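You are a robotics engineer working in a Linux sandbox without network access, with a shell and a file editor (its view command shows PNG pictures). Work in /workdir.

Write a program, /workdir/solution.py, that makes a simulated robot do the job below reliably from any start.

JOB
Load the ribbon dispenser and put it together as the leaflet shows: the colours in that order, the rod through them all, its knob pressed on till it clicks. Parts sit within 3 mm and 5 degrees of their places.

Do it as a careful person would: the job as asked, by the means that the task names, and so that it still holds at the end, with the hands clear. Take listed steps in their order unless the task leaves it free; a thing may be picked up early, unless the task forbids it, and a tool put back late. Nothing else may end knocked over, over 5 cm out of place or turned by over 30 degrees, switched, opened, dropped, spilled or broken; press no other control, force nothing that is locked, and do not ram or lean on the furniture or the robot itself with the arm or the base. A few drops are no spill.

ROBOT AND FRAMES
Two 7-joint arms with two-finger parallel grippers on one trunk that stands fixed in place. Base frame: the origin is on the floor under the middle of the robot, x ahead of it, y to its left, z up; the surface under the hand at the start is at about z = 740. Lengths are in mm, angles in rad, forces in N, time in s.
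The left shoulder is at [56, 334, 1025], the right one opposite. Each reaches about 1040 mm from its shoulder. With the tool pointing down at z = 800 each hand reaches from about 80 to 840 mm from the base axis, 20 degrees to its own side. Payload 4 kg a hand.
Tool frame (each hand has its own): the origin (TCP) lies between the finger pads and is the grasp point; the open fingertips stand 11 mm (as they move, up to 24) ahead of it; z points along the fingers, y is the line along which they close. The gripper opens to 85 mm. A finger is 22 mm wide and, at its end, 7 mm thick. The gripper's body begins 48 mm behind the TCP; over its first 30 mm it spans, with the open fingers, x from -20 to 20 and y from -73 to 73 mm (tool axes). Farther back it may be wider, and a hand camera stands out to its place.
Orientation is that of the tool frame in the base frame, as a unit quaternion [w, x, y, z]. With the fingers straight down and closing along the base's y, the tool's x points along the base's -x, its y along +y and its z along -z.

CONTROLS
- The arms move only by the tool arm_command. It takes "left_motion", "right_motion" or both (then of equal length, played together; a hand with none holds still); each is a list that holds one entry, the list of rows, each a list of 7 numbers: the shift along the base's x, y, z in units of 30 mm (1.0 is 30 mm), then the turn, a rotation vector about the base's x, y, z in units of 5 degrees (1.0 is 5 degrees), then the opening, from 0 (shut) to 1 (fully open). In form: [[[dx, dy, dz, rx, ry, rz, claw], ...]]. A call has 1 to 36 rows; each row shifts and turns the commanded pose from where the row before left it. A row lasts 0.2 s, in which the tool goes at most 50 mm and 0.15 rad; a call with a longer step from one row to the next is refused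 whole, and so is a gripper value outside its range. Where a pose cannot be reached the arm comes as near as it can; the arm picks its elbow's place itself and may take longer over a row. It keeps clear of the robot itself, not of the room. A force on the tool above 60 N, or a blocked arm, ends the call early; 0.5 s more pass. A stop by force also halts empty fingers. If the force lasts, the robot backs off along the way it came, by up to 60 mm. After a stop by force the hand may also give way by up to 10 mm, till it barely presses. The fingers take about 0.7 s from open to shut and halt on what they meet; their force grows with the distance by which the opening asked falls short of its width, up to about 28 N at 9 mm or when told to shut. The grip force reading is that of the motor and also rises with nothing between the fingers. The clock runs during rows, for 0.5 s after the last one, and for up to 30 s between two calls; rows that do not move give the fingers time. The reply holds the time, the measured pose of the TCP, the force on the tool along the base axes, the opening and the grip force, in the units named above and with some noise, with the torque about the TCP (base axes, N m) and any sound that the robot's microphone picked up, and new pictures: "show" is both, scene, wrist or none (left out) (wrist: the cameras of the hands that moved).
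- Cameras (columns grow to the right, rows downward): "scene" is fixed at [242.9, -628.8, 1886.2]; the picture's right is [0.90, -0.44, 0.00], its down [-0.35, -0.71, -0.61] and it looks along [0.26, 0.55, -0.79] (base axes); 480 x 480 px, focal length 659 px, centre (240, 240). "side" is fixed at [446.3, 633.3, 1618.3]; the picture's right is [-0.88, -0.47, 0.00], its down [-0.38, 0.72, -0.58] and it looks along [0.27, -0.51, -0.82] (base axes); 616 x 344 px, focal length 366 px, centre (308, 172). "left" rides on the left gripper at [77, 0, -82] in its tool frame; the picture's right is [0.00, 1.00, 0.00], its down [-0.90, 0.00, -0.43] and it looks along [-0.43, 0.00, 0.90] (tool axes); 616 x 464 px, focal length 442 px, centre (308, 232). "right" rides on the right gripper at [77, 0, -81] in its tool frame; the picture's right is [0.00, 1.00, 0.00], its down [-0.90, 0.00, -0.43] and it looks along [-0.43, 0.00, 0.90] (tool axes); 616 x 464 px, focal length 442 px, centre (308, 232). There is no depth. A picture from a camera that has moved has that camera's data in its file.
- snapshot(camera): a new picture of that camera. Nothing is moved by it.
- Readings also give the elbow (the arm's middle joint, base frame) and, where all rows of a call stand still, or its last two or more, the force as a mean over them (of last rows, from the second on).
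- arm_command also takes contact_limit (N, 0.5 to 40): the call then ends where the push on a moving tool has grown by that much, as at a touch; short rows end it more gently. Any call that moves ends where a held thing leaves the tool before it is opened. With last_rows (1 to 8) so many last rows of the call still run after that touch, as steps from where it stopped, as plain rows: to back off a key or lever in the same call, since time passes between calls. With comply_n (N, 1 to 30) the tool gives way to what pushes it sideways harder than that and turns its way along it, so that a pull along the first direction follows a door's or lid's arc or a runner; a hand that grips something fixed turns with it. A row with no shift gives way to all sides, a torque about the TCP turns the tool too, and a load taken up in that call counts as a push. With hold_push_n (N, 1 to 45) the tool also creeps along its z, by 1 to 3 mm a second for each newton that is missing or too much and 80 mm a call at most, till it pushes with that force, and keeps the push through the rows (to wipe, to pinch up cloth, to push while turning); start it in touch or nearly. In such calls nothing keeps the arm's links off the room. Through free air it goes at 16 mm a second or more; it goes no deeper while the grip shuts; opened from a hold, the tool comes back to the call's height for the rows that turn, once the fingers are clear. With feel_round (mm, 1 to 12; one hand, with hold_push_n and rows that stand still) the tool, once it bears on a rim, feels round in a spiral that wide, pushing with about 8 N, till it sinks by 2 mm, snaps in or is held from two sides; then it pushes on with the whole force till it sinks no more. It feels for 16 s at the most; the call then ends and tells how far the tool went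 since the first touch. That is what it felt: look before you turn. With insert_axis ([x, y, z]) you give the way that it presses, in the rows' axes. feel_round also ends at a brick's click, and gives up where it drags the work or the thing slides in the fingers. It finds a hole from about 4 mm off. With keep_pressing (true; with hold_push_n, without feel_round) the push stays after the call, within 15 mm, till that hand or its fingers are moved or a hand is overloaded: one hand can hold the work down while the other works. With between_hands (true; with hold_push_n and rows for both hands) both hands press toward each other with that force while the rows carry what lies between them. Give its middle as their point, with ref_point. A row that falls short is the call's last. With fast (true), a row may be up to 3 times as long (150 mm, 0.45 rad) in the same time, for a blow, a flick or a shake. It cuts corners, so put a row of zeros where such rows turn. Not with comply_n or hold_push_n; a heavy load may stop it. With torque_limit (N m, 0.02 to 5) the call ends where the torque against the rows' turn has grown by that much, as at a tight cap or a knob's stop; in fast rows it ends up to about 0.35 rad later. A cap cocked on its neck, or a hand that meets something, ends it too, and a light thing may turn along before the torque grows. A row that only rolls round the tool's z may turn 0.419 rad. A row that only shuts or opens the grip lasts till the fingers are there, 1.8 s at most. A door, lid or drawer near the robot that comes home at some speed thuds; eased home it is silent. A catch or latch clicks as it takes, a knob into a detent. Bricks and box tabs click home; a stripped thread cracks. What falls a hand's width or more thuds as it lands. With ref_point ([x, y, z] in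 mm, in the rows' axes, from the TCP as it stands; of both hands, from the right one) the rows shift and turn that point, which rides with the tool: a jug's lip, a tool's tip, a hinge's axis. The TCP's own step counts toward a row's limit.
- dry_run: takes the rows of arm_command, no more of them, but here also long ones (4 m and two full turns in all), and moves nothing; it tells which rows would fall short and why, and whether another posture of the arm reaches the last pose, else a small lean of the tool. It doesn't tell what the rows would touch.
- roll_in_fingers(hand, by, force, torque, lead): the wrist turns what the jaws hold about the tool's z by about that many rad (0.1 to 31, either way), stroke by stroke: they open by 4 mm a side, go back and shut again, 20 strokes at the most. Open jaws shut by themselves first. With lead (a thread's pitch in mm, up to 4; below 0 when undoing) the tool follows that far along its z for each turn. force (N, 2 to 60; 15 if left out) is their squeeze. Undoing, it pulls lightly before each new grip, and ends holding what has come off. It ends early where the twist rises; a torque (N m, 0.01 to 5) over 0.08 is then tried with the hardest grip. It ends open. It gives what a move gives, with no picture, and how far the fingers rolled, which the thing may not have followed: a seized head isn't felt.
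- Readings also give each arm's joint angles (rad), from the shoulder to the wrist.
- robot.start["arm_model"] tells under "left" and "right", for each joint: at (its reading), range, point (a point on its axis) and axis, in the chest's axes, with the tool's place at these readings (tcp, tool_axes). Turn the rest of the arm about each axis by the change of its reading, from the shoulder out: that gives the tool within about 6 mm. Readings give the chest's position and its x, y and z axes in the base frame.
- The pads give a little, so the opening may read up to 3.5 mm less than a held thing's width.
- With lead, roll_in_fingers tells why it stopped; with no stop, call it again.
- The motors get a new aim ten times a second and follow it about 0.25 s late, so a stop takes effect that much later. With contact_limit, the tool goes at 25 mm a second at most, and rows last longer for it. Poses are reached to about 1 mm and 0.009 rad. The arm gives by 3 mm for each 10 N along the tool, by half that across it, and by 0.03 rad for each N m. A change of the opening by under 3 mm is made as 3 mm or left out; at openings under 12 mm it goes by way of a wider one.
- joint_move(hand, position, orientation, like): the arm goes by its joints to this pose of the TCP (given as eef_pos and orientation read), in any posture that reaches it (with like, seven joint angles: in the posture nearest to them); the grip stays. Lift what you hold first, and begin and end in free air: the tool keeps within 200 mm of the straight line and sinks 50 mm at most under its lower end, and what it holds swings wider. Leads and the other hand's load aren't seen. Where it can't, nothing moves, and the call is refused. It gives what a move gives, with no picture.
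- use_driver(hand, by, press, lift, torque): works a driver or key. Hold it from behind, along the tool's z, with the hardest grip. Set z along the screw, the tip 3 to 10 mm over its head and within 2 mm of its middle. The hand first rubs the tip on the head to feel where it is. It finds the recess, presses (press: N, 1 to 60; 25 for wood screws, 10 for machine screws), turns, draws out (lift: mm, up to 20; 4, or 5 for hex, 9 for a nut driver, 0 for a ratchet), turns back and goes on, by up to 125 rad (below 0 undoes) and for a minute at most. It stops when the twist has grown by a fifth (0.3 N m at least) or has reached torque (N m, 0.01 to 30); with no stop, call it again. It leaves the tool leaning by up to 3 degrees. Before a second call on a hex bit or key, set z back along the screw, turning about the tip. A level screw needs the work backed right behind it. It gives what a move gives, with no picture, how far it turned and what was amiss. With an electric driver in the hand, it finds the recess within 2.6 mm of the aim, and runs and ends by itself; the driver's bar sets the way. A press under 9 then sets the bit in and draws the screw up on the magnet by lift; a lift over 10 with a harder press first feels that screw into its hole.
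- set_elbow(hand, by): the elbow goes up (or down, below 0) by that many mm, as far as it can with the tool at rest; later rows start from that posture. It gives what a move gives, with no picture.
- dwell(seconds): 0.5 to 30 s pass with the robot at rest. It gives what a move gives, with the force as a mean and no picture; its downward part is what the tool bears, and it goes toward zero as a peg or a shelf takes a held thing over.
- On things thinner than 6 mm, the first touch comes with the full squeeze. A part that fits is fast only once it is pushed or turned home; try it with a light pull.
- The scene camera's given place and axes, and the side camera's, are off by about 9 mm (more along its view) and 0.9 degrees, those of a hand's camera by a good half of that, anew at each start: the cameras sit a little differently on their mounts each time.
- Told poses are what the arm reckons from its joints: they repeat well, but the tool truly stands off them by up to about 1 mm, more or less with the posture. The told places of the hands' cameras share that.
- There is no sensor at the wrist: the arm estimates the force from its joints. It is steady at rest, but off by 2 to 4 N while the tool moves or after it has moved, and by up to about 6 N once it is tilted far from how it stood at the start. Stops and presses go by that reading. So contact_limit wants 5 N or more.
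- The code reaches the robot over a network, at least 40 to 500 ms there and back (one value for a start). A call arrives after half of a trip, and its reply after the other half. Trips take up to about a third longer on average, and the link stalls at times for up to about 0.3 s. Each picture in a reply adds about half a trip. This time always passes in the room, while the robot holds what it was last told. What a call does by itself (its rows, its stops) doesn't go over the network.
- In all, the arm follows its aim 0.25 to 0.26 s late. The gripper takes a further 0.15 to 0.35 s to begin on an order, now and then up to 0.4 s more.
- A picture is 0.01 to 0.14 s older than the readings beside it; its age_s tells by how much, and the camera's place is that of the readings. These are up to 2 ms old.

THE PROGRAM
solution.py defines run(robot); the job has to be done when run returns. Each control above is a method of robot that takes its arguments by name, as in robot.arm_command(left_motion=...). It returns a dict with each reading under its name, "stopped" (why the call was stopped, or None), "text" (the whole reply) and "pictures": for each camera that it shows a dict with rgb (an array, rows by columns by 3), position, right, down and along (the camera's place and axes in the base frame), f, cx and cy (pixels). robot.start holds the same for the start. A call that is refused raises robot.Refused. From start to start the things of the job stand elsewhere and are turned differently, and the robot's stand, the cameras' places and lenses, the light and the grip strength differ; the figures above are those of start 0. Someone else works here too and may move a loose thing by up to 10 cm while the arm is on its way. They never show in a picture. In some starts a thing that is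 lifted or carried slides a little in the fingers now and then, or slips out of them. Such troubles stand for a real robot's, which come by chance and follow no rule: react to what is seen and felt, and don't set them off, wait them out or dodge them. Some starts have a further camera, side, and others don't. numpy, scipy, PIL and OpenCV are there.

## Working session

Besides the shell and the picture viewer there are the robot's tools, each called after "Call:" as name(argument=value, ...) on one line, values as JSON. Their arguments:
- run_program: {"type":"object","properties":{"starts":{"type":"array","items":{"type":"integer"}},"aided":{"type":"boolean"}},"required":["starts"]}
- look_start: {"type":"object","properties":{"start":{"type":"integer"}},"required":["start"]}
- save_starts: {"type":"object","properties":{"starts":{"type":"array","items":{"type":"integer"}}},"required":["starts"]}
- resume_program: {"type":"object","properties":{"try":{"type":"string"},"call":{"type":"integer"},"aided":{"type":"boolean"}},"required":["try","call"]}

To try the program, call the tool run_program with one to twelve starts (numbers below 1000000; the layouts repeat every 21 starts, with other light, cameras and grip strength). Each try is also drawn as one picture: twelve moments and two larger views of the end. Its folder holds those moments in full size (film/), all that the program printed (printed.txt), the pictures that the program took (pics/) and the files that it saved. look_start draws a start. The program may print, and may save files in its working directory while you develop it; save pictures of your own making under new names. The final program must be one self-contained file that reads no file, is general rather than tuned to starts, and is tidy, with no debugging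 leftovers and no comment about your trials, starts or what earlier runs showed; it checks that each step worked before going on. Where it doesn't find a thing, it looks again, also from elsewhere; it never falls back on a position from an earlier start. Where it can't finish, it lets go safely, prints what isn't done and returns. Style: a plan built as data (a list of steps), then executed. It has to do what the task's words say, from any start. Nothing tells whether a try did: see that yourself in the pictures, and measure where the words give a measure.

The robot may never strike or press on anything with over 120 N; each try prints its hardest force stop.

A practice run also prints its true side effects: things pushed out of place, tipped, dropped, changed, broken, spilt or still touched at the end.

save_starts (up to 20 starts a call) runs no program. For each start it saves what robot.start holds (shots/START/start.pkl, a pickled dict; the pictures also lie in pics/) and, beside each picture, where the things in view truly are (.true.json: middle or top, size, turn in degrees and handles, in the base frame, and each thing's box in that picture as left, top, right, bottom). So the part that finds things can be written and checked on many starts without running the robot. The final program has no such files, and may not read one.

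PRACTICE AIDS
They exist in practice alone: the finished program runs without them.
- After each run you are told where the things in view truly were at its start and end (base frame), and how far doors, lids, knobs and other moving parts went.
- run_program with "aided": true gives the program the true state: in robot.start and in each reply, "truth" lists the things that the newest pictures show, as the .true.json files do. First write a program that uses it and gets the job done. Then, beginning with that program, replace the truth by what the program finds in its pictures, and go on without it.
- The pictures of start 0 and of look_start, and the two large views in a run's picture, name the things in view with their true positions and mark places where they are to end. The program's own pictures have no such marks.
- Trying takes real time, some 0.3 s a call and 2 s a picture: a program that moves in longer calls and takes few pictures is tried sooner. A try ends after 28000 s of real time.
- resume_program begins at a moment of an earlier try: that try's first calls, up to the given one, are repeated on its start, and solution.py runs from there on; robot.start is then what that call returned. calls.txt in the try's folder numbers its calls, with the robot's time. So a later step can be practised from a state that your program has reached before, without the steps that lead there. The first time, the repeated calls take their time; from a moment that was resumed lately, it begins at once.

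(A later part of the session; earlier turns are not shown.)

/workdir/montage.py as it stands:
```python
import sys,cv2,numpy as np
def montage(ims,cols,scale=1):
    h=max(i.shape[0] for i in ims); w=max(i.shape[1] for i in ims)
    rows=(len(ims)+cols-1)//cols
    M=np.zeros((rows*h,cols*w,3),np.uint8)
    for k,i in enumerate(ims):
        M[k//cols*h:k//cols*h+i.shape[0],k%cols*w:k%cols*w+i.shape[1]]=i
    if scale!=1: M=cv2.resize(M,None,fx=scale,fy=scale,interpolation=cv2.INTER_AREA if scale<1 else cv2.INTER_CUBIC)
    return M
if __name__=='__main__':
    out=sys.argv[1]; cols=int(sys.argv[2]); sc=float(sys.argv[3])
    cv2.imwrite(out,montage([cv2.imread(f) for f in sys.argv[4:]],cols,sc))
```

Call:
run_program(starts=[8,11,12,0,3,7])

```text
start 8: the program ran to its end; ended at 847 s after 323 calls; force stops 0; side effects: none; picture: runs/033_start8/film.png
truly, at the start (base frame, mm): dispenser frame middle [636.0, 54.0, 782.0], turned -87.0 degrees; ribbon reel middle [646.0, 412.0, 777.0], turned 177.0 degrees; ribbon reel middle [550.0, 352.0, 777.0], turned 177.0 degrees; ribbon reel middle [642.0, 347.0, 777.0], turned 177.0 degrees; ribbon reel middle [558.0, 482.0, 777.0], turned 177.0 degrees; ribbon reel middle [650.0, 477.0, 777.0], turned 177.0 degrees; ribbon reel middle [554.0, 417.0, 777.0], turned 177.0 degrees; back panel middle [729.0, 407.0, 781.0], turned -93.0 degrees; notched guide middle [655.0, -225.0, 766.0], turned -90.0 degrees; reel rod middle [606.0, -225.0, 764.0], turned 0.0 degrees; dispenser lid middle [738.0, -225.0, 773.0], turned -90.0 degrees; end knob middle [555.0, -225.0, 759.0], turned 180.0 degrees; reel rack middle [629.0, 413.0, 752.0], turned -93.0 degrees
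truly, at the end (base frame, mm): dispenser frame middle [449.0, -4.0, 782.0], turned -90.0 degrees; ribbon reel middle [450.0, 81.0, 781.0], turned 0.0 degrees; ribbon reel middle [450.0, 47.0, 781.0], turned 180.0 degrees; ribbon reel middle [449.0, 12.0, 781.0], turned 180.0 degrees; ribbon reel middle [449.0, -22.0, 781.0], turned -180.0 degrees; ribbon reel middle [449.0, -56.0, 781.0], turned 0.0 degrees; ribbon reel middle [449.0, -89.0, 781.0], turned 180.0 degrees; back panel middle [486.0, -4.0, 785.0], turned 90.0 degrees; notched guide middle [412.0, -4.0, 770.0], turned -90.0 degrees; reel rod middle [449.0, -8.0, 780.0], turned 0.0 degrees; dispenser lid middle [449.0, -5.0, 831.0], turned -90.0 degrees; end knob middle [450.0, 120.0, 780.0], turned 180.0 degrees; reel rack middle [628.0, 413.0, 752.0], turned -93.0 degrees; rod board middle [671.0, -226.0, 752.0], turned -91.0 degrees
DROPS [['guide', 0.33, 0], ['guide', 0.97, 0], ['panel', -0.4, 0], ['knob', 0.62, 0]]
[p32 c145] lay the knob on the mat: the knob was dropped on purpose at 0.62
[p41 c196] slot in the guide: the guide was dropped on purpose at 0.33
[p45 c210] slot in the guide: the guide is not between the fingers
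[p49 c223] slot in the guide: the guide was dropped on purpose at 0.97
[p59 c272] slot in the back panel: the panel was dropped on purpose at -0.40
The dispenser is loaded and put together.
calls 323 pics 72 clock 847 real 1341

start 11: the program ran to its end; ended at 1238 s after 343 calls; force stops 0; side effects: none; picture: runs/033_start11/film.png
truly, at the start (base frame, mm): dispenser frame middle [695.0, 71.0, 782.0], turned -113.0 degrees; ribbon reel middle [753.0, 368.0, 777.0], turned -172.0 degrees; ribbon reel middle [671.0, 291.0, 777.0], turned -172.0 degrees; ribbon reel middle [762.0, 304.0, 777.0], turned -172.0 degrees; ribbon reel middle [653.0, 420.0, 777.0], turned -172.0 degrees; ribbon reel middle [744.0, 433.0, 777.0], turned -172.0 degrees; ribbon reel middle [662.0, 356.0, 777.0], turned -172.0 degrees; back panel middle [835.0, 379.0, 781.0], turned -82.0 degrees; notched guide middle [758.0, -249.0, 766.0], turned -90.0 degrees; reel rod middle [708.0, -249.0, 764.0], turned 0.0 degrees; dispenser lid middle [841.0, -249.0, 773.0], turned -90.0 degrees; end knob middle [657.0, -249.0, 759.0], turned 180.0 degrees; reel rack middle [736.0, 366.0, 752.0], turned -82.0 degrees
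truly, at the end (base frame, mm): dispenser frame middle [499.0, -2.0, 782.0], turned -90.0 degrees; ribbon reel middle [499.0, 83.0, 781.0], turned 0.0 degrees; ribbon reel middle [499.0, 48.0, 781.0], turned 0.0 degrees; ribbon reel middle [499.0, 14.0, 781.0], turned -180.0 degrees; ribbon reel middle [499.0, -19.0, 781.0], turned 180.0 degrees; ribbon reel middle [499.0, -54.0, 781.0], turned -180.0 degrees; ribbon reel middle [499.0, -88.0, 781.0], turned 180.0 degrees; back panel middle [835.0, 379.0, 781.0], turned -82.0 degrees; notched guide middle [757.0, -250.0, 766.0], turned -90.0 degrees; reel rod middle [499.0, -6.0, 780.0], turned 0.0 degrees; dispenser lid middle [840.0, -249.0, 773.0], turned -90.0 degrees; end knob middle [499.0, 123.0, 780.0], turned -180.0 degrees; reel rack middle [736.0, 366.0, 752.0], turned -82.0 degrees; rod board middle [762.0, -249.0, 752.0], turned -90.0 degrees
DROPS [['guide', -0.38, 0], ['guide', 0.29, 0], ['panel', 0.36, 0], ['knob', -0.44, 1]]
[p34 c157] press the knob on: the knob was dropped on purpose at -0.44
[p43 c209] slot in the guide: the guide was dropped on purpose at -0.38
[p60 c248] slot in the guide: the guide is not between the fingers
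[p65 c260] slot in the guide: the guide cannot be gripped where it lies
[p70 c272] slot in the guide: the guide cannot be gripped where it lies
[p78 c293] slot in the guide: the guide is not between the fingers
[p84 c310] slot in the guide: the guide is not between the fingers
[p89 c322] slot in the guide: the guide cannot be gripped where it lies
[p95 c339] slot in the guide: the guide is not between the fingers
Not done: slot in the guide; draw the rack within reach; slot in the back panel; put the rack back; put the lid on
calls 343 pics 95 clock 1238 real 2073

start 12: the program ran to its end; ended at 1347 s after 447 calls; force stops 0; side effects: none; picture: runs/033_start12/film.png
truly, at the start (base frame, mm): dispenser frame middle [697.0, 2.0, 782.0], turned -74.0 degrees; ribbon reel middle [739.0, 312.0, 777.0], turned -169.0 degrees; ribbon reel middle [662.0, 230.0, 777.0], turned -169.0 degrees; ribbon reel middle [752.0, 248.0, 777.0], turned -169.0 degrees; ribbon reel middle [636.0, 357.0, 777.0], turned -169.0 degrees; ribbon reel middle [726.0, 375.0, 777.0], turned -169.0 degrees; ribbon reel middle [649.0, 294.0, 777.0], turned -169.0 degrees; back panel middle [820.0, 328.0, 781.0], turned -79.0 degrees; notched guide middle [755.0, -325.0, 766.0], turned -90.0 degrees; reel rod middle [706.0, -325.0, 764.0], turned 0.0 degrees; dispenser lid middle [838.0, -325.0, 773.0], turned -90.0 degrees; end knob middle [655.0, -325.0, 759.0], turned 180.0 degrees
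truly, at the end (base frame, mm): dispenser frame middle [480.0, -2.0, 782.0], turned -83.0 degrees; ribbon reel middle [470.0, 83.0, 781.0], turned 7.0 degrees; ribbon reel middle [474.0, 48.0, 781.0], turned -173.0 degrees; ribbon reel middle [479.0, 14.0, 781.0], turned -173.0 degrees; ribbon reel middle [483.0, -19.0, 781.0], turned -173.0 degrees; ribbon reel middle [486.0, -54.0, 781.0], turned 7.0 degrees; ribbon reel middle [491.0, -87.0, 781.0], turned 7.0 degrees; back panel middle [517.0, 3.0, 785.0], turned 97.0 degrees; notched guide middle [444.0, -6.0, 770.0], turned 97.0 degrees; reel rod middle [481.0, -6.0, 780.0], turned 7.0 degrees; dispenser lid middle [481.0, -1.0, 831.0], turned -83.0 degrees; end knob middle [466.0, 122.0, 780.0], turned -173.0 degrees; reel rack middle [722.0, 307.0, 752.0], turned -78.0 degrees; rod board middle [765.0, -325.0, 752.0], turned -90.0 degrees
DROPS [['guide', 0.14, 0], ['guide', 0.2, 0], ['panel', 0.85, 0], ['rod', 0.44, 0]]
[p29 c115] thread the rod: the rod was dropped on purpose at 0.44
[p42 c200] slot in the guide: the guide was dropped on purpose at 0.14
[p48 c217] slot in the guide: the guide was dropped on purpose at 0.20
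[p60 c271] slot in the back panel: the panel was dropped on purpose at 0.85
[p64 c285] slot in the back panel: the panel is not between the fingers
[p70 c303] slot in the back panel: the panel is not between the fingers
[p89 c349] slot in the back panel: the panel is not between the fingers
The dispenser is loaded and put together.
calls 447 pics 111 clock 1347 real 1921

start 0: the program ran to its end; ended at 930 s after 282 calls; force stops 0; side effects: none; picture: runs/033_start0/film.png
truly, at the start (base frame, mm): dispenser frame middle [683.0, 108.0, 782.0], turned -94.0 degrees; ribbon reel middle [710.0, 387.0, 777.0], turned 169.0 degrees; ribbon reel middle [607.0, 341.0, 777.0], turned 169.0 degrees; ribbon reel middle [697.0, 323.0, 777.0], turned 169.0 degrees; ribbon reel middle [632.0, 469.0, 777.0], turned 169.0 degrees; ribbon reel middle [722.0, 451.0, 777.0], turned 169.0 degrees; ribbon reel middle [619.0, 405.0, 777.0], turned 169.0 degrees; back panel middle [791.0, 371.0, 781.0], turned -101.0 degrees; notched guide middle [705.0, -192.0, 766.0], turned -93.0 degrees; reel rod middle [656.0, -189.0, 764.0], turned -3.0 degrees; dispenser lid middle [788.0, -196.0, 773.0], turned -93.0 degrees; end knob middle [605.0, -186.0, 759.0], turned 177.0 degrees; reel rack middle [693.0, 390.0, 752.0], turned -101.0 degrees
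truly, at the end (base frame, mm): dispenser frame middle [501.0, -1.0, 782.0], turned -90.0 degrees; ribbon reel middle [500.0, 84.0, 781.0], turned -1.0 degrees; ribbon reel middle [500.0, 51.0, 781.0], turned 0.0 degrees; ribbon reel middle [501.0, 16.0, 781.0], turned -1.0 degrees; ribbon reel middle [501.0, -17.0, 781.0], turned 0.0 degrees; ribbon reel middle [501.0, -52.0, 781.0], turned 179.0 degrees; ribbon reel middle [500.0, -86.0, 781.0], turned 0.0 degrees; back panel middle [790.0, 371.0, 781.0], turned -101.0 degrees; notched guide middle [561.0, -174.0, 742.0], turned -93.0 degrees; reel rod middle [500.0, -4.0, 780.0], turned 0.0 degrees; dispenser lid middle [788.0, -196.0, 773.0], turned -93.0 degrees; end knob middle [501.0, 124.0, 780.0], turned 0.0 degrees; reel rack middle [692.0, 390.0, 752.0], turned -101.0 degrees; rod board middle [710.0, -192.0, 752.0], turned -93.0 degrees
DROPS [['guide', 0.15, 0], ['guide', -0.28, 0], ['panel', 0.63, 0], ['purple', -0.51, 0]]
[p25 c100] load the purple reel: the purple reel was dropped on purpose at -0.51
[p41 c199] slot in the guide: the guide was dropped on purpose at 0.15
[p45 c210] slot in the guide: the guide is not free to be gripped
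[p49 c221] slot in the guide: the guide is not free to be gripped
[p53 c232] slot in the guide: the guide is not free to be gripped
[p57 c243] slot in the guide: the guide is not free to be gripped
[p61 c254] slot in the guide: the guide is not free to be gripped
[p65 c265] slot in the guide: the guide is not free to be gripped
[p69 c278] slot in the guide: the guide is not free to be gripped
Not done: slot in the guide; draw the rack within reach; slot in the back panel; put the rack back; put the lid on
calls 282 pics 69 clock 930 real 1624

start 3: the program ran to its end; ended at 1116 s after 380 calls; force stops 0; side effects: none; picture: runs/033_start3/film.png
truly, at the start (base frame, mm): dispenser frame middle [703.0, 107.0, 782.0], turned -71.0 degrees; ribbon reel middle [756.0, 447.0, 777.0], turned -169.0 degrees; ribbon reel middle [679.0, 365.0, 777.0], turned -169.0 degrees; ribbon reel middle [769.0, 383.0, 777.0], turned -169.0 degrees; ribbon reel middle [654.0, 493.0, 777.0], turned -169.0 degrees; ribbon reel middle [744.0, 511.0, 777.0], turned -169.0 degrees; ribbon reel middle [666.0, 429.0, 777.0], turned -169.0 degrees; back panel middle [838.0, 463.0, 781.0], turned -79.0 degrees; notched guide middle [755.0, -175.0, 766.0], turned -90.0 degrees; reel rod middle [706.0, -175.0, 764.0], turned 0.0 degrees; dispenser lid middle [838.0, -175.0, 773.0], turned -90.0 degrees; end knob middle [655.0, -175.0, 759.0], turned 180.0 degrees; rod board middle [760.0, -175.0, 752.0], turned -90.0 degrees
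truly, at the end (base frame, mm): dispenser frame middle [500.0, -8.0, 782.0], turned -90.0 degrees; ribbon reel middle [501.0, 77.0, 781.0], turned 180.0 degrees; ribbon reel middle [501.0, 44.0, 781.0], turned -180.0 degrees; ribbon reel middle [500.0, 10.0, 781.0], turned 180.0 degrees; ribbon reel middle [501.0, -24.0, 781.0], turned -180.0 degrees; ribbon reel middle [500.0, -58.0, 781.0], turned -180.0 degrees; ribbon reel middle [500.0, -92.0, 781.0], turned -180.0 degrees; back panel middle [537.0, -7.0, 785.0], turned 90.0 degrees; notched guide middle [463.0, -7.0, 770.0], turned -90.0 degrees; reel rod middle [500.0, -12.0, 780.0], turned 0.0 degrees; dispenser lid middle [500.0, -7.0, 831.0], turned -90.0 degrees; end knob middle [500.0, 117.0, 780.0], turned 0.0 degrees; reel rack middle [738.0, 443.0, 752.0], turned -79.0 degrees
DROPS [['guide', 0.17, 0], ['guide', 0.07, 0], ['panel', 0.61, 0], ['frame', 0.88, 0]]
[p8 c26] stand the frame on the mat: the frame was dropped on purpose at 0.88
[p43 c217] slot in the guide: the guide was dropped on purpose at 0.17
[p47 c231] slot in the guide: the guide was dropped on purpose at 0.07
[p51 c248] slot in the guide: the guide is not between the fingers
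[p63 c297] slot in the back panel: the panel was dropped on purpose at 0.61
The dispenser is loaded and put together.
calls 380 pics 81 clock 1116 real 1672

start 7: the program ran to its end; ended at 884 s after 272 calls; force stops 0; side effects: none; picture: runs/033_start7/film.png
truly, at the start (base frame, mm): dispenser frame middle [686.0, 93.0, 782.0], turned -93.0 degrees; ribbon reel middle [694.0, 460.0, 777.0], turned -163.0 degrees; ribbon reel middle [626.0, 371.0, 777.0], turned -163.0 degrees; ribbon reel middle [713.0, 398.0, 777.0], turned -163.0 degrees; ribbon reel middle [587.0, 495.0, 777.0], turned -163.0 degrees; ribbon reel middle [675.0, 522.0, 777.0], turned -163.0 degrees; ribbon reel middle [606.0, 433.0, 777.0], turned -163.0 degrees; back panel middle [773.0, 485.0, 781.0], turned -73.0 degrees; notched guide middle [707.0, -191.0, 766.0], turned -91.0 degrees; reel rod middle [658.0, -190.0, 764.0], turned -1.0 degrees; dispenser lid middle [790.0, -193.0, 773.0], turned -91.0 degrees; end knob middle [607.0, -188.0, 759.0], turned 179.0 degrees; reel rack middle [678.0, 455.0, 752.0], turned -73.0 degrees; rod board middle [712.0, -191.0, 752.0], turned -91.0 degrees
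truly, at the end (base frame, mm): dispenser frame middle [500.0, -6.0, 782.0], turned -90.0 degrees; ribbon reel middle [500.0, 80.0, 781.0], turned -180.0 degrees; ribbon reel middle [499.0, 45.0, 781.0], turned 0.0 degrees; ribbon reel middle [500.0, 11.0, 781.0], turned -180.0 degrees; ribbon reel middle [500.0, -23.0, 781.0], turned 0.0 degrees; ribbon reel middle [499.0, -56.0, 781.0], turned -180.0 degrees; ribbon reel middle [500.0, -90.0, 781.0], turned 0.0 degrees; back panel middle [773.0, 485.0, 781.0], turned -73.0 degrees; notched guide middle [566.0, -78.0, 742.0], turned -91.0 degrees; reel rod middle [500.0, -9.0, 780.0], turned 0.0 degrees; dispenser lid middle [790.0, -193.0, 773.0], turned -91.0 degrees; reel rack middle [677.0, 455.0, 752.0], turned -73.0 degrees; rod board middle [712.0, -191.0, 752.0], turned -91.0 degrees
DROPS [['guide', 0.68, 0], ['guide', 0.03, 0], ['panel', 0.23, 0], ['lid', 0.14, 0]]
[p37 c184] slot in the guide: the guide was dropped on purpose at 0.68
[p41 c196] slot in the guide: the guide is not free to be gripped
[p45 c208] slot in the guide: the guide is not free to be gripped
[p49 c219] slot in the guide: the guide is not free to be gripped
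[p53 c232] slot in the guide: the guide is not free to be gripped
[p57 c243] slot in the guide: the guide is not free to be gripped
[p61 c254] slot in the guide: the guide is not free to be gripped
[p65 c266] slot in the guide: the guide is not free to be gripped
Not done: slot in the guide; draw the rack within reach; slot in the back panel; put the rack back; put the lid on
calls 272 pics 65 clock 884 real 1487
```

```bash
cd /workdir && ./C 033_start0 198 243 200 | grep -v ' n1 d\[0. 0. 0.\]'; echo; ./C 033_start7 184 208 200 | grep -v ' n1 d\[0. 0. 0.\]'
```

```text
 c199 t446 r n9 d[-65.8 52. 87.4] r[-0. -0.8 0.6] @ [639.6, -141.7, 882.1] F [0.1, 0.5, 0.2] o 16.1 
FORCED DROP guide 0.15
!! TROUBLE the guide was dropped on purpose at 0.15
== recover slot in the guide#199
 c202 t453 r n19 d[-66.1 0.3 171.5] r[-15.6 -16. 92.7] @ [573.3, -142.1, 1054.0] F [-0.2, 0.4, 0.0] o 85.2 
 out p42 guide OK m0.98 n367 mid [563. -175. 742.] z-row [1. -0.01 -0.] yaw 177
 c204 t486 r n7 d[-111.3 -32.9 -153.2] r[0.2 -15. 0.] @ [461.4, -174.7, 901.2] F [0.3, 1.5, -0.2] o 85.2 
 c206 t489 r n7 d[99.7 0.2 29.] r[-0. 32. 0.] @ [561.8, -174.6, 930.0] F [0.8, -0.1, -1.3] o 85.2 
 fit p44 frame OK m0.86 n232 [502.5 -1.37 739.84 0.01 -0.01 -0.64]
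 fit p44 guide OK m0.81 n677 [543.84 -174.75 743.33 125.54 -2.91 126.07]
 out p44 guide OK m0.81 n677 mid [563. -176. 743.] z-row [1. 0. 0.] yaw 177
== slot in the guide (call 207, t489)
 c208 t508 r n17 d[-3.5 -69.1 -96.2] r[5. 4.8 -92.8] @ [558.2, -244.0, 833.4] F [-0.6, -1.4, -0.5] o 52.4 
 fit p45 guide OK m0.96 n241 [543.23 -174.77 742.84 129.07 -3.04 122.47]
 c210 t513 r n11 d[0.3 0.3 -80.2] r[0.1 3. -0.1] @ [560.1, -243.6, 769.6] F [0.4, -1.1, 1.3] o 52.4 {'cl': 8} ["STOP 11 : the force on the tool changed by as much as was asked; the commanded pose now 
!! TROUBLE the guide is not free to be gripped
== recover slot in the guide#210
 c212 t515 r n3 d[0. 0. 100.8] @ [559.3, -244.1, 870.2] F [0.9, -0.4, -0.5] o 52.4 
 c213 t520 r n19 d[-81.8 69.5 184.1] r[-14.4 -17. 93.6] @ [478.0, -173.8, 1053.2] F [0.5, -0.6, 1.0] o 85.2 
 out p46 guide OK m1.00 n338 mid [562. -175. 742.] z-row [1. 0.01 0.] yaw 177
 c215 t554 r n6 d[-15.9 -0.6 -153.7] r[-0. -15. -0.] @ [461.8, -174.2, 899.7] F [0.7, -1.6, 1.9] o 85.2 
 c217 t558 r n7 d[99.1 0.1 29.] r[0.1 32. -0.] @ [560.5, -174.2, 927.9] F [-1.8, -1.1, 0.8] o 85.2 
 fit p48 frame OK m0.86 n229 [502.72 -1.36 739.65 0.01 -0. -0.67]
 fit p48 guide OK m0.79 n677 [543.78 -174.84 743.62 125.55 -2.85 126.]
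 out p48 guide OK m0.79 n677 mid [563. -176. 744.] z-row [1. 0. 0.] yaw 177
== slot in the guide (call 218, t558)
 c219 t576 r n17 d[-4.2 -98.2 -95.5] r[5.1 4.8 -92.8] @ [556.8, -272.3, 832.9] F [0.2, -1.6, -0.6] o 52.4 
 fit p49 guide OK m0.94 n244 [543.37 -176.7 743.14 125.74 -2.97 125.73]
 c221 t581 r n11 d[-0.6 -2.1 -79.5] r[0. 0. -0.1] @ [556.3, -274.6, 767.6] F [-0.7, -1.2, 2.3] o 52.4 {'cl': 8} ["STOP 11 : the force on the tool changed by as much as was asked; the commanded pose no
!! TROUBLE the guide is not free to be gripped
== recover slot in the guide#221
 c223 t583 r n3 d[0. 0. 102.1] @ [555.8, -274.5, 869.6] F [-0.8, -1.0, 0.5] o 52.4 
 c224 t588 r n19 d[-78.1 98.5 184.1] r[-16.1 -15.3 92.7] @ [477.5, -175.8, 1053.1] F [-0.6, -0.4, 1.9] o 85.2 
 out p50 guide OK m0.99 n344 mid [563. -175. 742.] z-row [1. -0. 0.] yaw 177
 c226 t621 r n6 d[-15.6 1.3 -153.7] r[0. -15. 0.] @ [461.3, -174.7, 899.1] F [-0.3, 0.4, 0.1] o 85.2 
 c228 t625 r n7 d[99.6 -0.3 29.3] r[0. 32. 0.1] @ [561.6, -175.1, 928.3] F [-1.1, 0.3, -0.2] o 85.2 
 fit p52 frame OK m0.87 n229 [502.73 -0.99 739.66 0.02 -0. -0.7]
 fit p52 guide OK m0.81 n677 [543.86 -174.56 743.01 125.38 -2.93 126.18]
 out p52 guide OK m0.81 n677 mid [563. -175. 743.] z-row [1. 0. 0.] yaw 177
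== slot in the guide (call 229, t625)
 c230 t644 r n16 d[-4.8 -97.6 -96.3] r[-5.1 5.4 87.2] @ [557.1, -272.4, 832.7] F [-0.5, -0.2, 1.0] o 52.4 
 fit p53 guide OK m0.96 n150 [543.36 -174.29 742.52 126.9 -3.12 124.69]
 c232 t649 r n11 d[-0.5 1.2 -79.9] r[0.1 1. -0.1] @ [558.3, -271.7, 767.8] F [-1.0, -0.1, 2.0] o 52.4 {'cl': 8} ["STOP 11 : the force on the tool changed by as much as was asked; the commanded pose no
!! TROUBLE the guide is not free to be gripped
== recover slot in the guide#232
 c234 t651 r n3 d[0. 0. 102.2] @ [557.0, -272.4, 869.9] F [-0.4, -0.6, -0.1] o 52.4 
 c235 t656 r n19 d[-80.3 99. 184.1] r[15.2 -16.6 -87.3] @ [476.9, -173.3, 1053.8] F [-0.1, 0.0, -0.1] o 85.2 
 out p54 guide OK m1.00 n338 mid [562. -175. 742.] z-row [1. -0.01 0.] yaw 177
 c237 t689 r n6 d[-15.3 -2.1 -153.9] r[-0. -15. -0.] @ [462.1, -175.0, 898.9] F [-0.3, -0.4, 0.9] o 85.2 
 c239 t692 r n7 d[99.1 0.1 29.5] r[0. 32. 0.] @ [561.1, -175.5, 928.7] F [0.2, -0.5, 0.0] o 85.2 
 fit p56 frame OK m0.86 n229 [502.48 -1.28 739.64 0.02 -0. -0.65]
 fit p56 guide OK m0.78 n678 [543.49 -174.76 743.62 125.62 -2.85 125.85]
 out p56 guide OK m0.79 n678 mid [563. -176. 744.] z-row [1. 0. 0.] yaw 177
== slot in the guide (call 240, t692)
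 c241 t713 r n16 d[-3.1 -68.4 -96.] r[-5.1 5.4 87.2] @ [558.3, -244.1, 832.9] F [-2.8, -0.4, 0.5] o 52.4 
 fit p57 guide OK m0.92 n187 [543.1 -173.36 743.04 127.94 -2.94 123.53]
 c243 t718 r n11 d[-0.4 1.7 -80.] r[0.1 2. -0.] @ [559.1, -242.1, 769.0] F [-2.7, -0.7, 1.3] o 52.4 {'cl': 8} ["STOP 11 : the force on the tool changed by as much as was asked; the commanded pose now 

 c184 t404 r n14 d[-175.8 136.3 86.9] r[-0. 1.5 1.] @ [528.4, -57.7, 881.9] F [0.1, -0.3, 1.0] o 16.1 ['heard: thud']
FORCED DROP guide 0.68
!! TROUBLE the guide was dropped on purpose at 0.68
== recover slot in the guide#184
 c187 t412 r n19 d[-64.6 0.2 172.1] r[-16.4 -15.2 90.1] @ [463.1, -57.3, 1053.0] F [1.1, -0.1, -0.1] o 85.2 
 out p38 guide OK m0.96 n328 mid [563. -80. 742.] z-row [1. 0.02 -0.] yaw -1
 c189 t443 r n6 d[-11.3 -22.1 -161.4] r[-0. -19. -0.] @ [452.6, -80.0, 891.9] F [2.7, -1.2, 0.4] o 85.2 
 c191 t446 r n8 d[110.2 -0.4 36.6] r[0. 36. 0.1] @ [562.5, -80.3, 928.5] F [1.4, -0.1, 0.1] o 85.2 
 fit p40 frame OK m0.78 n565 [500.04 -6.52 739.59 -0. 0.03 0.05]
 fit p40 guide OK m0.85 n601 [583.28 -79.79 742.37 -0.99 -90.43 -1.05]
 out p40 guide OK m0.85 n600 mid [564. -79. 742.] z-row [1. 0. -0.] yaw -1
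== slot in the guide (call 192, t446)
 c193 t462 r n10 d[-132.8 -270.1 90.7] r[0. 8. 0.] @ [430.2, -351.0, 1019.1] F [-0.5, -1.4, 0.3] o 85.2 
 c194 t467 l n16 d[134.1 -497.4 -188.3] r[0. 0. -91.3] @ [564.4, -148.1, 832.3] F [-0.9, 0.9, 1.2] o 52.1 
 fit p41 guide OK m0.96 n236 [583.37 -79.1 741.84 -0.95 -90. -1.01]
 c196 t472 l n11 d[0. 0.4 -79.] @ [564.7, -147.7, 768.3] F [-1.3, -0.3, 0.6] o 52.1 {'cl': 8} ["STOP 11 : the force on the tool changed by as much as was asked; the commanded pose now lies on the row'
!! TROUBLE the guide is not free to be gripped
== recover slot in the guide#196
 c197 t473 l n3 d[0. 0. 102.2] @ [564.0, -148.2, 870.6] F [-0.5, 1.0, 1.2] o 52.1 
 c199 t478 l n16 d[-134.8 497.1 150.] r[-0. 0.2 91.1] @ [429.9, 349.4, 1020.0] F [-0.7, -0.7, 0.3] o 52.1 
 c200 t480 r n9 d[88. 270.9 34.1] r[-0. -25. -0.] @ [518.6, -78.8, 1053.0] F [0.1, -0.1, 0.8] o 85.2 
 out p42 guide OK m0.98 n369 mid [563. -80. 742.] z-row [1. 0.01 0.] yaw -1
 c202 t513 r n7 d[-65.3 -0.4 -161.] r[-0. -19. 0.] @ [453.4, -79.8, 892.5] F [0.3, -0.6, 1.0] o 85.2 
 c204 t516 r n8 d[110. -0.3 36.8] r[0. 36. 0.1] @ [563.0, -79.9, 928.8] F [1.6, 0.5, 0.6] o 85.2 
 fit p44 frame OK m0.79 n586 [499.85 -6.43 739.4 -0. 0.04 0.11]
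 fit p44 guide OK m0.86 n605 [583.22 -79.53 741.72 -0.97 -90.02 -1.04]
 out p44 guide OK m0.86 n605 mid [564. -79. 742.] z-row [1. 0. 0.] yaw -1
== slot in the guide (call 205, t516)
 c206 t534 r n16 d[1.3 -67.5 -98.7] r[-5. 5.1 88.7] @ [564.4, -146.6, 829.1] F [0.6, -0.3, 0.2] o 52.1 
 fit p45 guide OK m0.96 n159 [582.88 -79.02 741.37 -0.94 -91. -1.13]
 c208 t539 r n11 d[-0.8 0.9 -78.7] r[0.1 -1. -0.] @ [563.6, -146.1, 766.8] F [0.3, -0.5, 0.9] o 52.1 {'cl': 8} ["STOP 11 : the force on the tool changed by as much as was asked; the commanded pose now
```

```bash
cd /workdir && grep -E '^    c(196|208) ' runs/033_start7/log.txt; grep -E '^196|^ *196' runs/033_start7/calls.txt | cut -c1-600; for r in 033_start8 033_start3 033_start12 033_start11; do echo $r; grep -A2 -E ' n1[12] d.*-(7[89]|8[01]).*contact_limit' runs/$r/log.txt | sed -E 's/ +/ /g; s/ ?T \[[^]]*\]//; s/ J \[[^]]*\]//' | cut -c1-150; done
```

```text
    c196 t472 l n11 d[  0.    0.4 -79. ] r[-0. -0.  0.] @ [564.7, -147.7, 768.3] F [-1.3, -0.3, 0.6] T [-0.09, -0.27, -0.07] o 52.1 J [0.7, 1.2, -0.2, 0.2, 0.7] {'contact_limit': 8} ["stopped in row 11 (left hand): the force on the tool changed by as much as was asked; the commanded pose now lies on the row's line, as far along as t"]
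    c208 t539 r n11 d[ -0.8   0.9 -78.7] r[ 0.1 -1.  -0. ] @ [563.6, -146.1, 766.8] F [0.3, -0.5, 0.9] T [0.08, 0.0, 0.0] o 52.1 J [-0.2, 1.1, -1.0, 1.0, 0.5] {'contact_limit': 8} ["stopped in row 11 (right hand): the force on the tool changed by as much as was asked; the commanded pose now lies on the row's line, as far along as "]
196 471.7 s arm_command
033_start8
 c207 t495 r n11 d[ -1. 0.2 -79.2] r[-0.4 -3. 0.1] @ [579.5, -98.1, 770.8] F [-1.2, -0.8, 2.5] o 52.1 {'contact_limit': 8} ["stopped in row 11 (right 
 c208 t496 r n1 d[-0.1 0.1 2.5] r[-0. -0. -0.] @ [579.7, -98.1, 772.8] F [-0.9, -0.1, -0.5] o 52.1 
 c209 t498 r n1 d[0. 0. 0.] r[-0. -0. -0.] @ [579.2, -96.0, 776.1] F [0.4, -1.9, 3.1] o 0.0 ['stopped in row 1 (right hand): the held thing left the t
--
 c221 t566 r n11 d[ -1.1 -1. -78.7] r[-0.5 -1.9 0.1] @ [556.4, -197.9, 767.2] F [-1.7, -1.1, 9.8] o 52.9 {'contact_limit': 8} 
 c222 t567 r n1 d[0. 0. 0.] r[-0. 0. -0.] @ [556.7, -195.3, 770.8] F [-1.4, 0.2, 13.6] o 36.5 
 c223 t571 r n14 d[ 1. 190.2 92.9] r[ 2.6 1.2 -17.2] @ [557.1, -7.8, 856.7] F [0.4, -1.7, 0.4] o 47.5 
--
 c240 t656 r n11 d[ -0.9 0.1 -79.2] r[-1.4 -2.6 0.1] @ [597.9, 45.8, 762.6] F [-0.5, -2.0, 1.8] o 52.1 {'contact_limit': 8} ["stopped in row 11 (right
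 c241 t657 r n1 d[-0.1 0.1 2.5] r[ 0. -0. 0.] @ [596.9, 46.5, 764.8] F [-0.1, -1.6, 0.2] o 52.1 
 c242 t659 r n1 d[0. 0. 0.] r[ 0. 0. -0.] @ [597.1, 46.2, 765.1] F [0.4, -0.6, 1.0] o 35.9 
033_start3
 c308 t933 l n11 d[ -0.4 0.2 -79.1] r[-0.1 1. 0. ] @ [581.4, 276.5, 752.6] F [-1.0, 0.3, 2.5] o 81.3 {'contact_limit': 8} ["stopped in row 11 (left ha
 c309 t934 l n1 d[0. 0. 4.2] r[ 0. -0. -0.] @ [581.4, 277.0, 756.0] F [0.1, 0.5, -0.3] o 81.3 
 c310 t936 l n1 d[0. 0. 0.] r[0. 0. 0.] @ [581.9, 276.6, 758.2] F [0.7, 1.0, 2.1] o 65.7 
033_start12
 c230 t635 r n11 d[ -0.1 -1.7 -79.3] r[-0.2 2. -0.1] @ [668.6, -314.4, 770.4] F [-0.7, -0.2, 1.0] o 52.4 {'contact_limit': 8} ["stopped in row 11 (rig
 c231 t636 r n1 d[0.1 0.1 2.5] r[-0. 0. 0.] @ [668.6, -314.3, 772.5] F [0.1, 0.9, -1.3] o 52.4 
 c232 t638 r n1 d[0. 0. 0.] r[-0. 0. 0.] @ [668.6, -314.4, 774.8] F [-0.1, 1.7, 3.4] o 36.0 
--
 c282 t787 l n11 d[ 0.1 -0.4 -81.2] r[0.3 3. 0. ] @ [603.8, 139.5, 754.6] F [-1.1, 1.4, 1.8] o 81.2 {'contact_limit': 8} ["stopped in row 11 (left han
 c283 t788 l n1 d[0.2 0. 4.2] r[ 0. -0. -0.] @ [603.0, 141.0, 758.0] F [-0.1, 0.9, -0.5] o 81.2 
 c284 t790 l n1 d[0. 0. 0.] r[ 0. -0. 0.] @ [608.2, 139.3, 768.3] F [-0.6, 0.3, 0.4] o 0.0 ['stopped in row 1 (left hand): the held thing left the too
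--
 c300 t868 l n11 d[ -0.1 -0. -81.3] r[0. 3. 0.1] @ [578.1, 139.7, 754.2] F [-1.1, 1.0, 2.2] o 81.6 {'contact_limit': 8} ["stopped in row 11 (left hand
 c301 t868 l n1 d[ 0.2 -0. 4.2] r[ 0. -0. -0.] @ [577.2, 139.3, 757.2] F [-0.5, 0.9, -0.3] o 81.2 
 c302 t871 l n1 d[0. 0. 0.] r[ 0. 0. -0.] @ [583.3, 140.0, 768.1] F [-1.1, -0.3, 0.4] o 0.0 ['stopped in row 1 (left hand): the held thing left the to
--
 c346 t1085 l n11 d[ -0.1 9. -80.9] r[-0.1 3. 0. ] @ [567.6, 148.1, 752.8] F [-0.4, 0.8, 1.2] o 81.6 {'contact_limit': 8} ["stopped in row 11 (left ha
 c347 t1086 l n1 d[0.1 0. 4.2] r[-0. 0. -0.] @ [567.6, 148.3, 756.0] F [1.0, 1.0, -1.6] o 81.2 
 c348 t1088 l n1 d[0. 0. 0.] r[-0. 0. -0.] @ [574.3, 147.5, 768.0] F [0.5, 0.4, 0.8] o 0.0 ['stopped in row 1 (left hand): the held thing left the too
--
 c365 t1161 r n11 d[ 0.4 1.4 -80.1] r[ 0. 0. -0.4] @ [541.5, 164.3, 756.4] F [1.2, -0.2, 1.5] o 72.0 {'contact_limit': 8} ["stopped in row 11 (right h
 c366 t1162 r n1 d[-0. -0. 4.2] r[-0. 0. -0.] @ [540.4, 163.4, 756.5] F [1.1, -0.1, -1.2] o 81.6 
 c367 t1164 r n1 d[0. 0. 0.] r[-0. 0. -0.] @ [540.5, 164.2, 758.6] F [-0.3, -0.3, 4.0] o 65.6 
--
 c381 t1202 l n11 d[ -1.1 0.4 -79.3] r[ 0. -0. 0.2] @ [618.3, -82.7, 752.8] F [-1.2, 0.6, 3.1] o 81.2 {'contact_limit': 8} ["stopped in row 11 (left h
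 c382 t1203 l n1 d[ 0. -0. 4.2] r[-0. -0. -0.] @ [618.6, -83.0, 756.9] F [-0.2, 0.5, -0.4] o 81.2 
 c383 t1205 l n1 d[0. 0. 0.] r[ 0. 0. -0.] @ [618.2, -82.8, 758.1] F [-0.2, 0.7, 2.2] o 65.6 
033_start11
```

```bash
cd /workdir && ./C 033_start11 205 272 200 | grep -E 'out|fit|==|!!|FORCED'; R=runs/033_start11; python montage.py v/m.png 3 0.8 $R/f044.jpg $R/f045.jpg $R/f046.jpg $R/f047.jpg $R/f048.jpg $R/f060.jpg
```

```text
 fit p43 guide OK m0.97 n315 [757.53 -249.79 748.32 -0. -0.03 -0.05]
FORCED DROP guide -0.38
!! TROUBLE the guide was dropped on purpose at -0.38
== recover slot in the guide#209
 out p44 guide OK m0.74 n314 mid [758. -250. 766.] z-row [0.01 -0. -1.] yaw -0
 fit p46 frame FAIL m0.00 n0 [501.22 -1.64 740. 0. 0. 0.07]
 fit p46 guide OK m0.65 n632 [758.1 -249.66 784.34 -0.01 -179.91 -0.04]
 out p46 guide OK m0.64 n698 mid [757. -250. 771.] z-row [0. -0.03 1.] yaw -1
 out p46 guide OK m0.67 n310 mid [756. -214. 795.] z-row [-0.02 -0.51 -0.86] yaw -2
 fit p48 frame FAIL m0.00 n0 [501.22 -1.64 740. 0. 0. 0.07]
 fit p48 guide FAIL m0.28 n627 [755.64 -204.62 811.51 2.69 172.81 -47.03]
 out p48 guide FAIL m0.28 n631 mid [756. -214. 795.] z-row [-0.02 -0.51 -0.86] yaw -2
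 out p48 guide OK m0.79 n340 mid [752. -257. 847.] z-row [-0.05 0.49 -0.87] yaw 2
 fit p50 frame FAIL m0.00 n0 [501.22 -1.64 740. 0. 0. 0.07]
 fit p50 guide OK m0.57 n677 [763.05 -269.21 824.75 -4.6 -173.97 -42.7]
 out p50 guide OK m0.60 n767 mid [761. -264. 808.] z-row [-0.12 0.45 0.89] yaw -3
 out p50 guide OK m0.64 n379 mid [755. -258. 805.] z-row [0.05 0.52 0.85] yaw 2
 fit p52 frame FAIL m0.00 n0 [501.22 -1.64 740. 0. 0. 0.07]
 fit p52 guide OK m0.47 n657 [760.74 -232.89 763.22 25.97 0.37 -4.44]
 out p52 guide OK m0.61 n706 mid [757. -249. 771.] z-row [0. 0.04 1.] yaw 1
 out p53 guide OK m0.90 n353 mid [758. -249. 767.] z-row [-0.01 0. 1.] yaw -0
 fit p55 frame FAIL m0.00 n0 [501.22 -1.64 740. 0. 0. 0.07]
 fit p55 guide OK m0.94 n703 [758.01 -249.74 748.67 0.02 -0.01 -0.]
 out p55 guide OK m0.60 n703 mid [756. -247. 774.] z-row [0.01 0. 1.] yaw 0
 out p55 guide OK m0.69 n329 mid [537. -193. 792.] z-row [-0.12 -0.5 -0.86] yaw 86
 fit p57 frame OK m0.90 n374 [500.73 -1.76 740.36 -0.01 -0.01 -0.03]
 fit p57 guide OK m0.61 n672 [528.15 -191.74 807.07 -110.3 110.56 -29.03]
 out p57 guide OK m0.66 n683 mid [531. -192. 797.] z-row [-0.01 -0.64 -0.76] yaw 90
 out p57 guide OK m0.55 n324 mid [741. -385. 758.] z-row [0.51 0.02 -0.86] yaw 90
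 fit p59 frame FAIL m0.00 n0 [500.7 -1.9 740. 0. 0. -0.03]
 fit p59 guide FAIL m0.27 n686 [741.36 -375.13 774.66 109.63 -109.96 28.89]
 out p59 guide OK m0.81 n535 mid [743. -389. 760.] z-row [0.01 -0.14 -0.99] yaw 90
== slot in the guide (call 243, t705)
 fit p60 guide OK m0.72 n229 [740.87 -389.13 778.48 -123.36 123.28 -9.79]
!! TROUBLE the guide is not between the fingers
== recover slot in the guide#248
 out p61 guide OK m0.80 n363 mid [758. -250. 768.] z-row [-0.02 -0. 1.] yaw -0
 fit p63 frame FAIL m0.00 n0 [500.7 -1.9 740. 0. 0. -0.03]
 fit p63 guide OK m0.94 n704 [757.95 -249.72 748.33 -0.01 0.04 0.01]
 out p63 guide OK m0.62 n703 mid [755. -250. 774.] z-row [0.01 -0. 1.] yaw 0
 out p63 guide FAIL m0.33 n332 mid [768. -389. 760.] z-row [0.01 -0.14 -0.99] yaw 90
 out p63 guide OK m0.75 n314 mid [751. -390. 795.] z-row [-0. 0.51 -0.86] yaw 90
 fit p65 frame FAIL m0.00 n0 [500.7 -1.9 740. 0. 0. -0.03]
 fit p65 guide OK m0.78 n629 [761.35 -389.77 815.47 110.72 -110.96 -29.29]
 out p65 guide OK m0.81 n673 mid [754. -390. 803.] z-row [-0. 0.34 -0.94] yaw 90
== slot in the guide (call 260, t797)
!! TROUBLE the guide cannot be gripped where it lies
== recover slot in the guide#260
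 out p66 guide OK m0.82 n319 mid [755. -246. 802.] z-row [-0.04 -0.5 -0.86] yaw -2
 fit p68 frame FAIL m0.00 n0 [500.7 -1.9 740. 0. 0. -0.03]
 fit p68 guide OK m0.50 n471 [759.89 -255.88 779.22 -4.12 -172.91 38.11]
 out p68 guide FAIL m0.50 n469 mid [759. -264. 762.] z-row [0.04 -0.42 -0.91] yaw -2
 out p68 guide OK m0.91 n343 mid [775. -390. 836.] z-row [-0. 0.49 -0.87] yaw 90
 fit p70 frame FAIL m0.00 n0 [500.7 -1.9 740. 0. 0. -0.03]
 fit p70 guide OK m0.78 n671 [785.51 -389.93 850.94 110.91 -110.89 -29.25]
 out p70 guide OK m0.84 n669 mid [782. -390. 829.] z-row [-0. 0.74 -0.68] yaw 90
== slot in the guide (call 272, t872)
!! TROUBLE the guide cannot be gripped where it lies
== recover slot in the guide#272
 out p71 guide OK m0.69 n342 mid [756. -249. 770.] z-row [-0.11 0.01 -0.99] yaw -0
 fit p73 frame FAIL m0.00 n0 [500.7 -1.9 740. 0. 0. -0.03]
 fit p73 guide OK m0.72 n454 [757.7 -249.72 775.66 0.02 179.66 0.12]
 out p73 guide OK m0.66 n632 mid [758. -250. 765.] z-row [-0. 0. -1.] yaw -0
 out p73 guide OK m1.00 n342 mid [759. -252. 802.] z-row [0.02 -0.31 -0.95] yaw 1
 fit p75 frame FAIL m0.00 n0 [500.7 -1.9 740. 0. 0. -0.03]
 fit p75 guide OK m0.36 n665 [759.65 -244.09 815.53 1.6 -176.72 28.22]
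 out p75 guide FAIL m0.36 n665 mid [759. -250. 797.] z-row [0.02 -0.31 -0.95] yaw 1
 out p75 guide OK m0.80 n331 mid [774. -390. 764.] z-row [-0. -0.01 -1.] yaw 90
 fit p77 frame FAIL m0.00 n0 [500.7 -1.9 740. 0. 0. -0.03]
 fit p77 guide OK m0.82 n668 [771.73 -389.56 787.67 -127.01 127.42 0.52]
 out p77 guide OK m0.84 n639 mid [772. -390. 775.] z-row [-0. 0.19 -0.98] yaw 90
== slot in the guide (call 288, t966)
 fit p78 guide OK m0.71 n126 [775.91 -389.77 793.88 121.73 -121.62 -11.89]
!! TROUBLE the guide is not between the fingers
== recover slot in the guide#293
 out p79 guide OK m0.96 n384 mid [758. -250. 768.] z-row [-0. -0. 1.] yaw 180
 fit p81 frame FAIL m0.00 n0 [500.7 -1.9 740. 0. 0. -0.03]
 fit p81 guide OK m0.93 n705 [757.91 -249.68 748.26 -0.06 0.07 -179.97]
 out p81 guide OK m0.63 n703 mid [755. -248. 773.] z-row [-0.01 -0. 1.] yaw -180
 out p81 guide OK m0.83 n342 mid [755. -390. 806.] z-row [-0. -0.32 -0.95] yaw 90
 fit p83 frame FAIL m0.00 n0 [500.7 -1.9 740. 0. 0. -0.03]
 fit p83 guide OK m0.65 n670 [752.7 -389.68 825.86 -117.13 116.93 -18.36]
 out p83 guide OK m0.75 n662 mid [764. -390. 802.] z-row [-0.01 0.22 -0.98] yaw 90
== slot in the guide (call 305, t1050)
 fit p84 guide OK m0.59 n122 [770.09 -390.49 820.7 121.96 -120.85 -15.09]
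!! TROUBLE the guide is not between the fingers
== recover slot in the guide#310
 out p85 guide OK m0.99 n342 mid [757. -250. 803.] z-row [-0.02 -0.35 -0.94] yaw -1
 fit p87 frame FAIL m0.00 n0 [500.7 -1.9 740. 0. 0. -0.03]
 fit p87 guide OK m0.36 n667 [757.17 -241.6 818.62 0.18 175.88 -32.36]
 out p87 guide FAIL m0.36 n667 mid [758. -248. 801.] z-row [-0.02 -0.36 -0.93] yaw -0
 out p87 guide OK m0.80 n334 mid [767. -390. 794.] z-row [0. -0.17 -0.98] yaw -90
 fit p89 frame FAIL m0.00 n0 [500.7 -1.9 740. 0. 0. -0.03]
 fit p89 guide OK m0.82 n671 [768.5 -389.64 814.46 -121.59 -121.52 11.12]
 out p89 guide OK m0.85 n642 mid [764. -390. 788.] z-row [0.01 -0.36 -0.93] yaw -90
== slot in the guide (call 322, t1135)
!! TROUBLE the guide cannot be gripped where it lies
== recover slot in the guide#322
 out p90 guide OK m0.99 n342 mid [757. -247. 802.] z-row [-0.02 -0.36 -0.93] yaw -1
 fit p92 frame FAIL m0.00 n0 [500.7 -1.9 740. 0. 0. -0.03]
 fit p92 guide OK m0.35 n667 [756.77 -239.98 819.6 0.33 175.54 -33.75]
 out p92 guide FAIL m0.37 n668 mid [757. -247. 802.] z-row [-0.02 -0.37 -0.93] yaw -0
 out p92 guide OK m0.77 n332 mid [753. -390. 787.] z-row [0. 0.17 -0.99] yaw -90
 fit p94 frame FAIL m0.00 n0 [500.7 -1.9 740. 0. 0. -0.03]
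 fit p94 guide OK m0.83 n670 [748.21 -389.67 808.56 122.91 122.66 9.62]
 out p94 guide OK m0.83 n671 mid [760. -390. 785.] z-row [0. -0.19 -0.98] yaw -90
== slot in the guide (call 334, t1210)
 fit p95 guide OK m0.60 n124 [763.51 -389.85 803.44 121.59 -121.57 -11.92]
!! TROUBLE the guide is not between the fingers
== take the hands clear (call 339, t1232)
```

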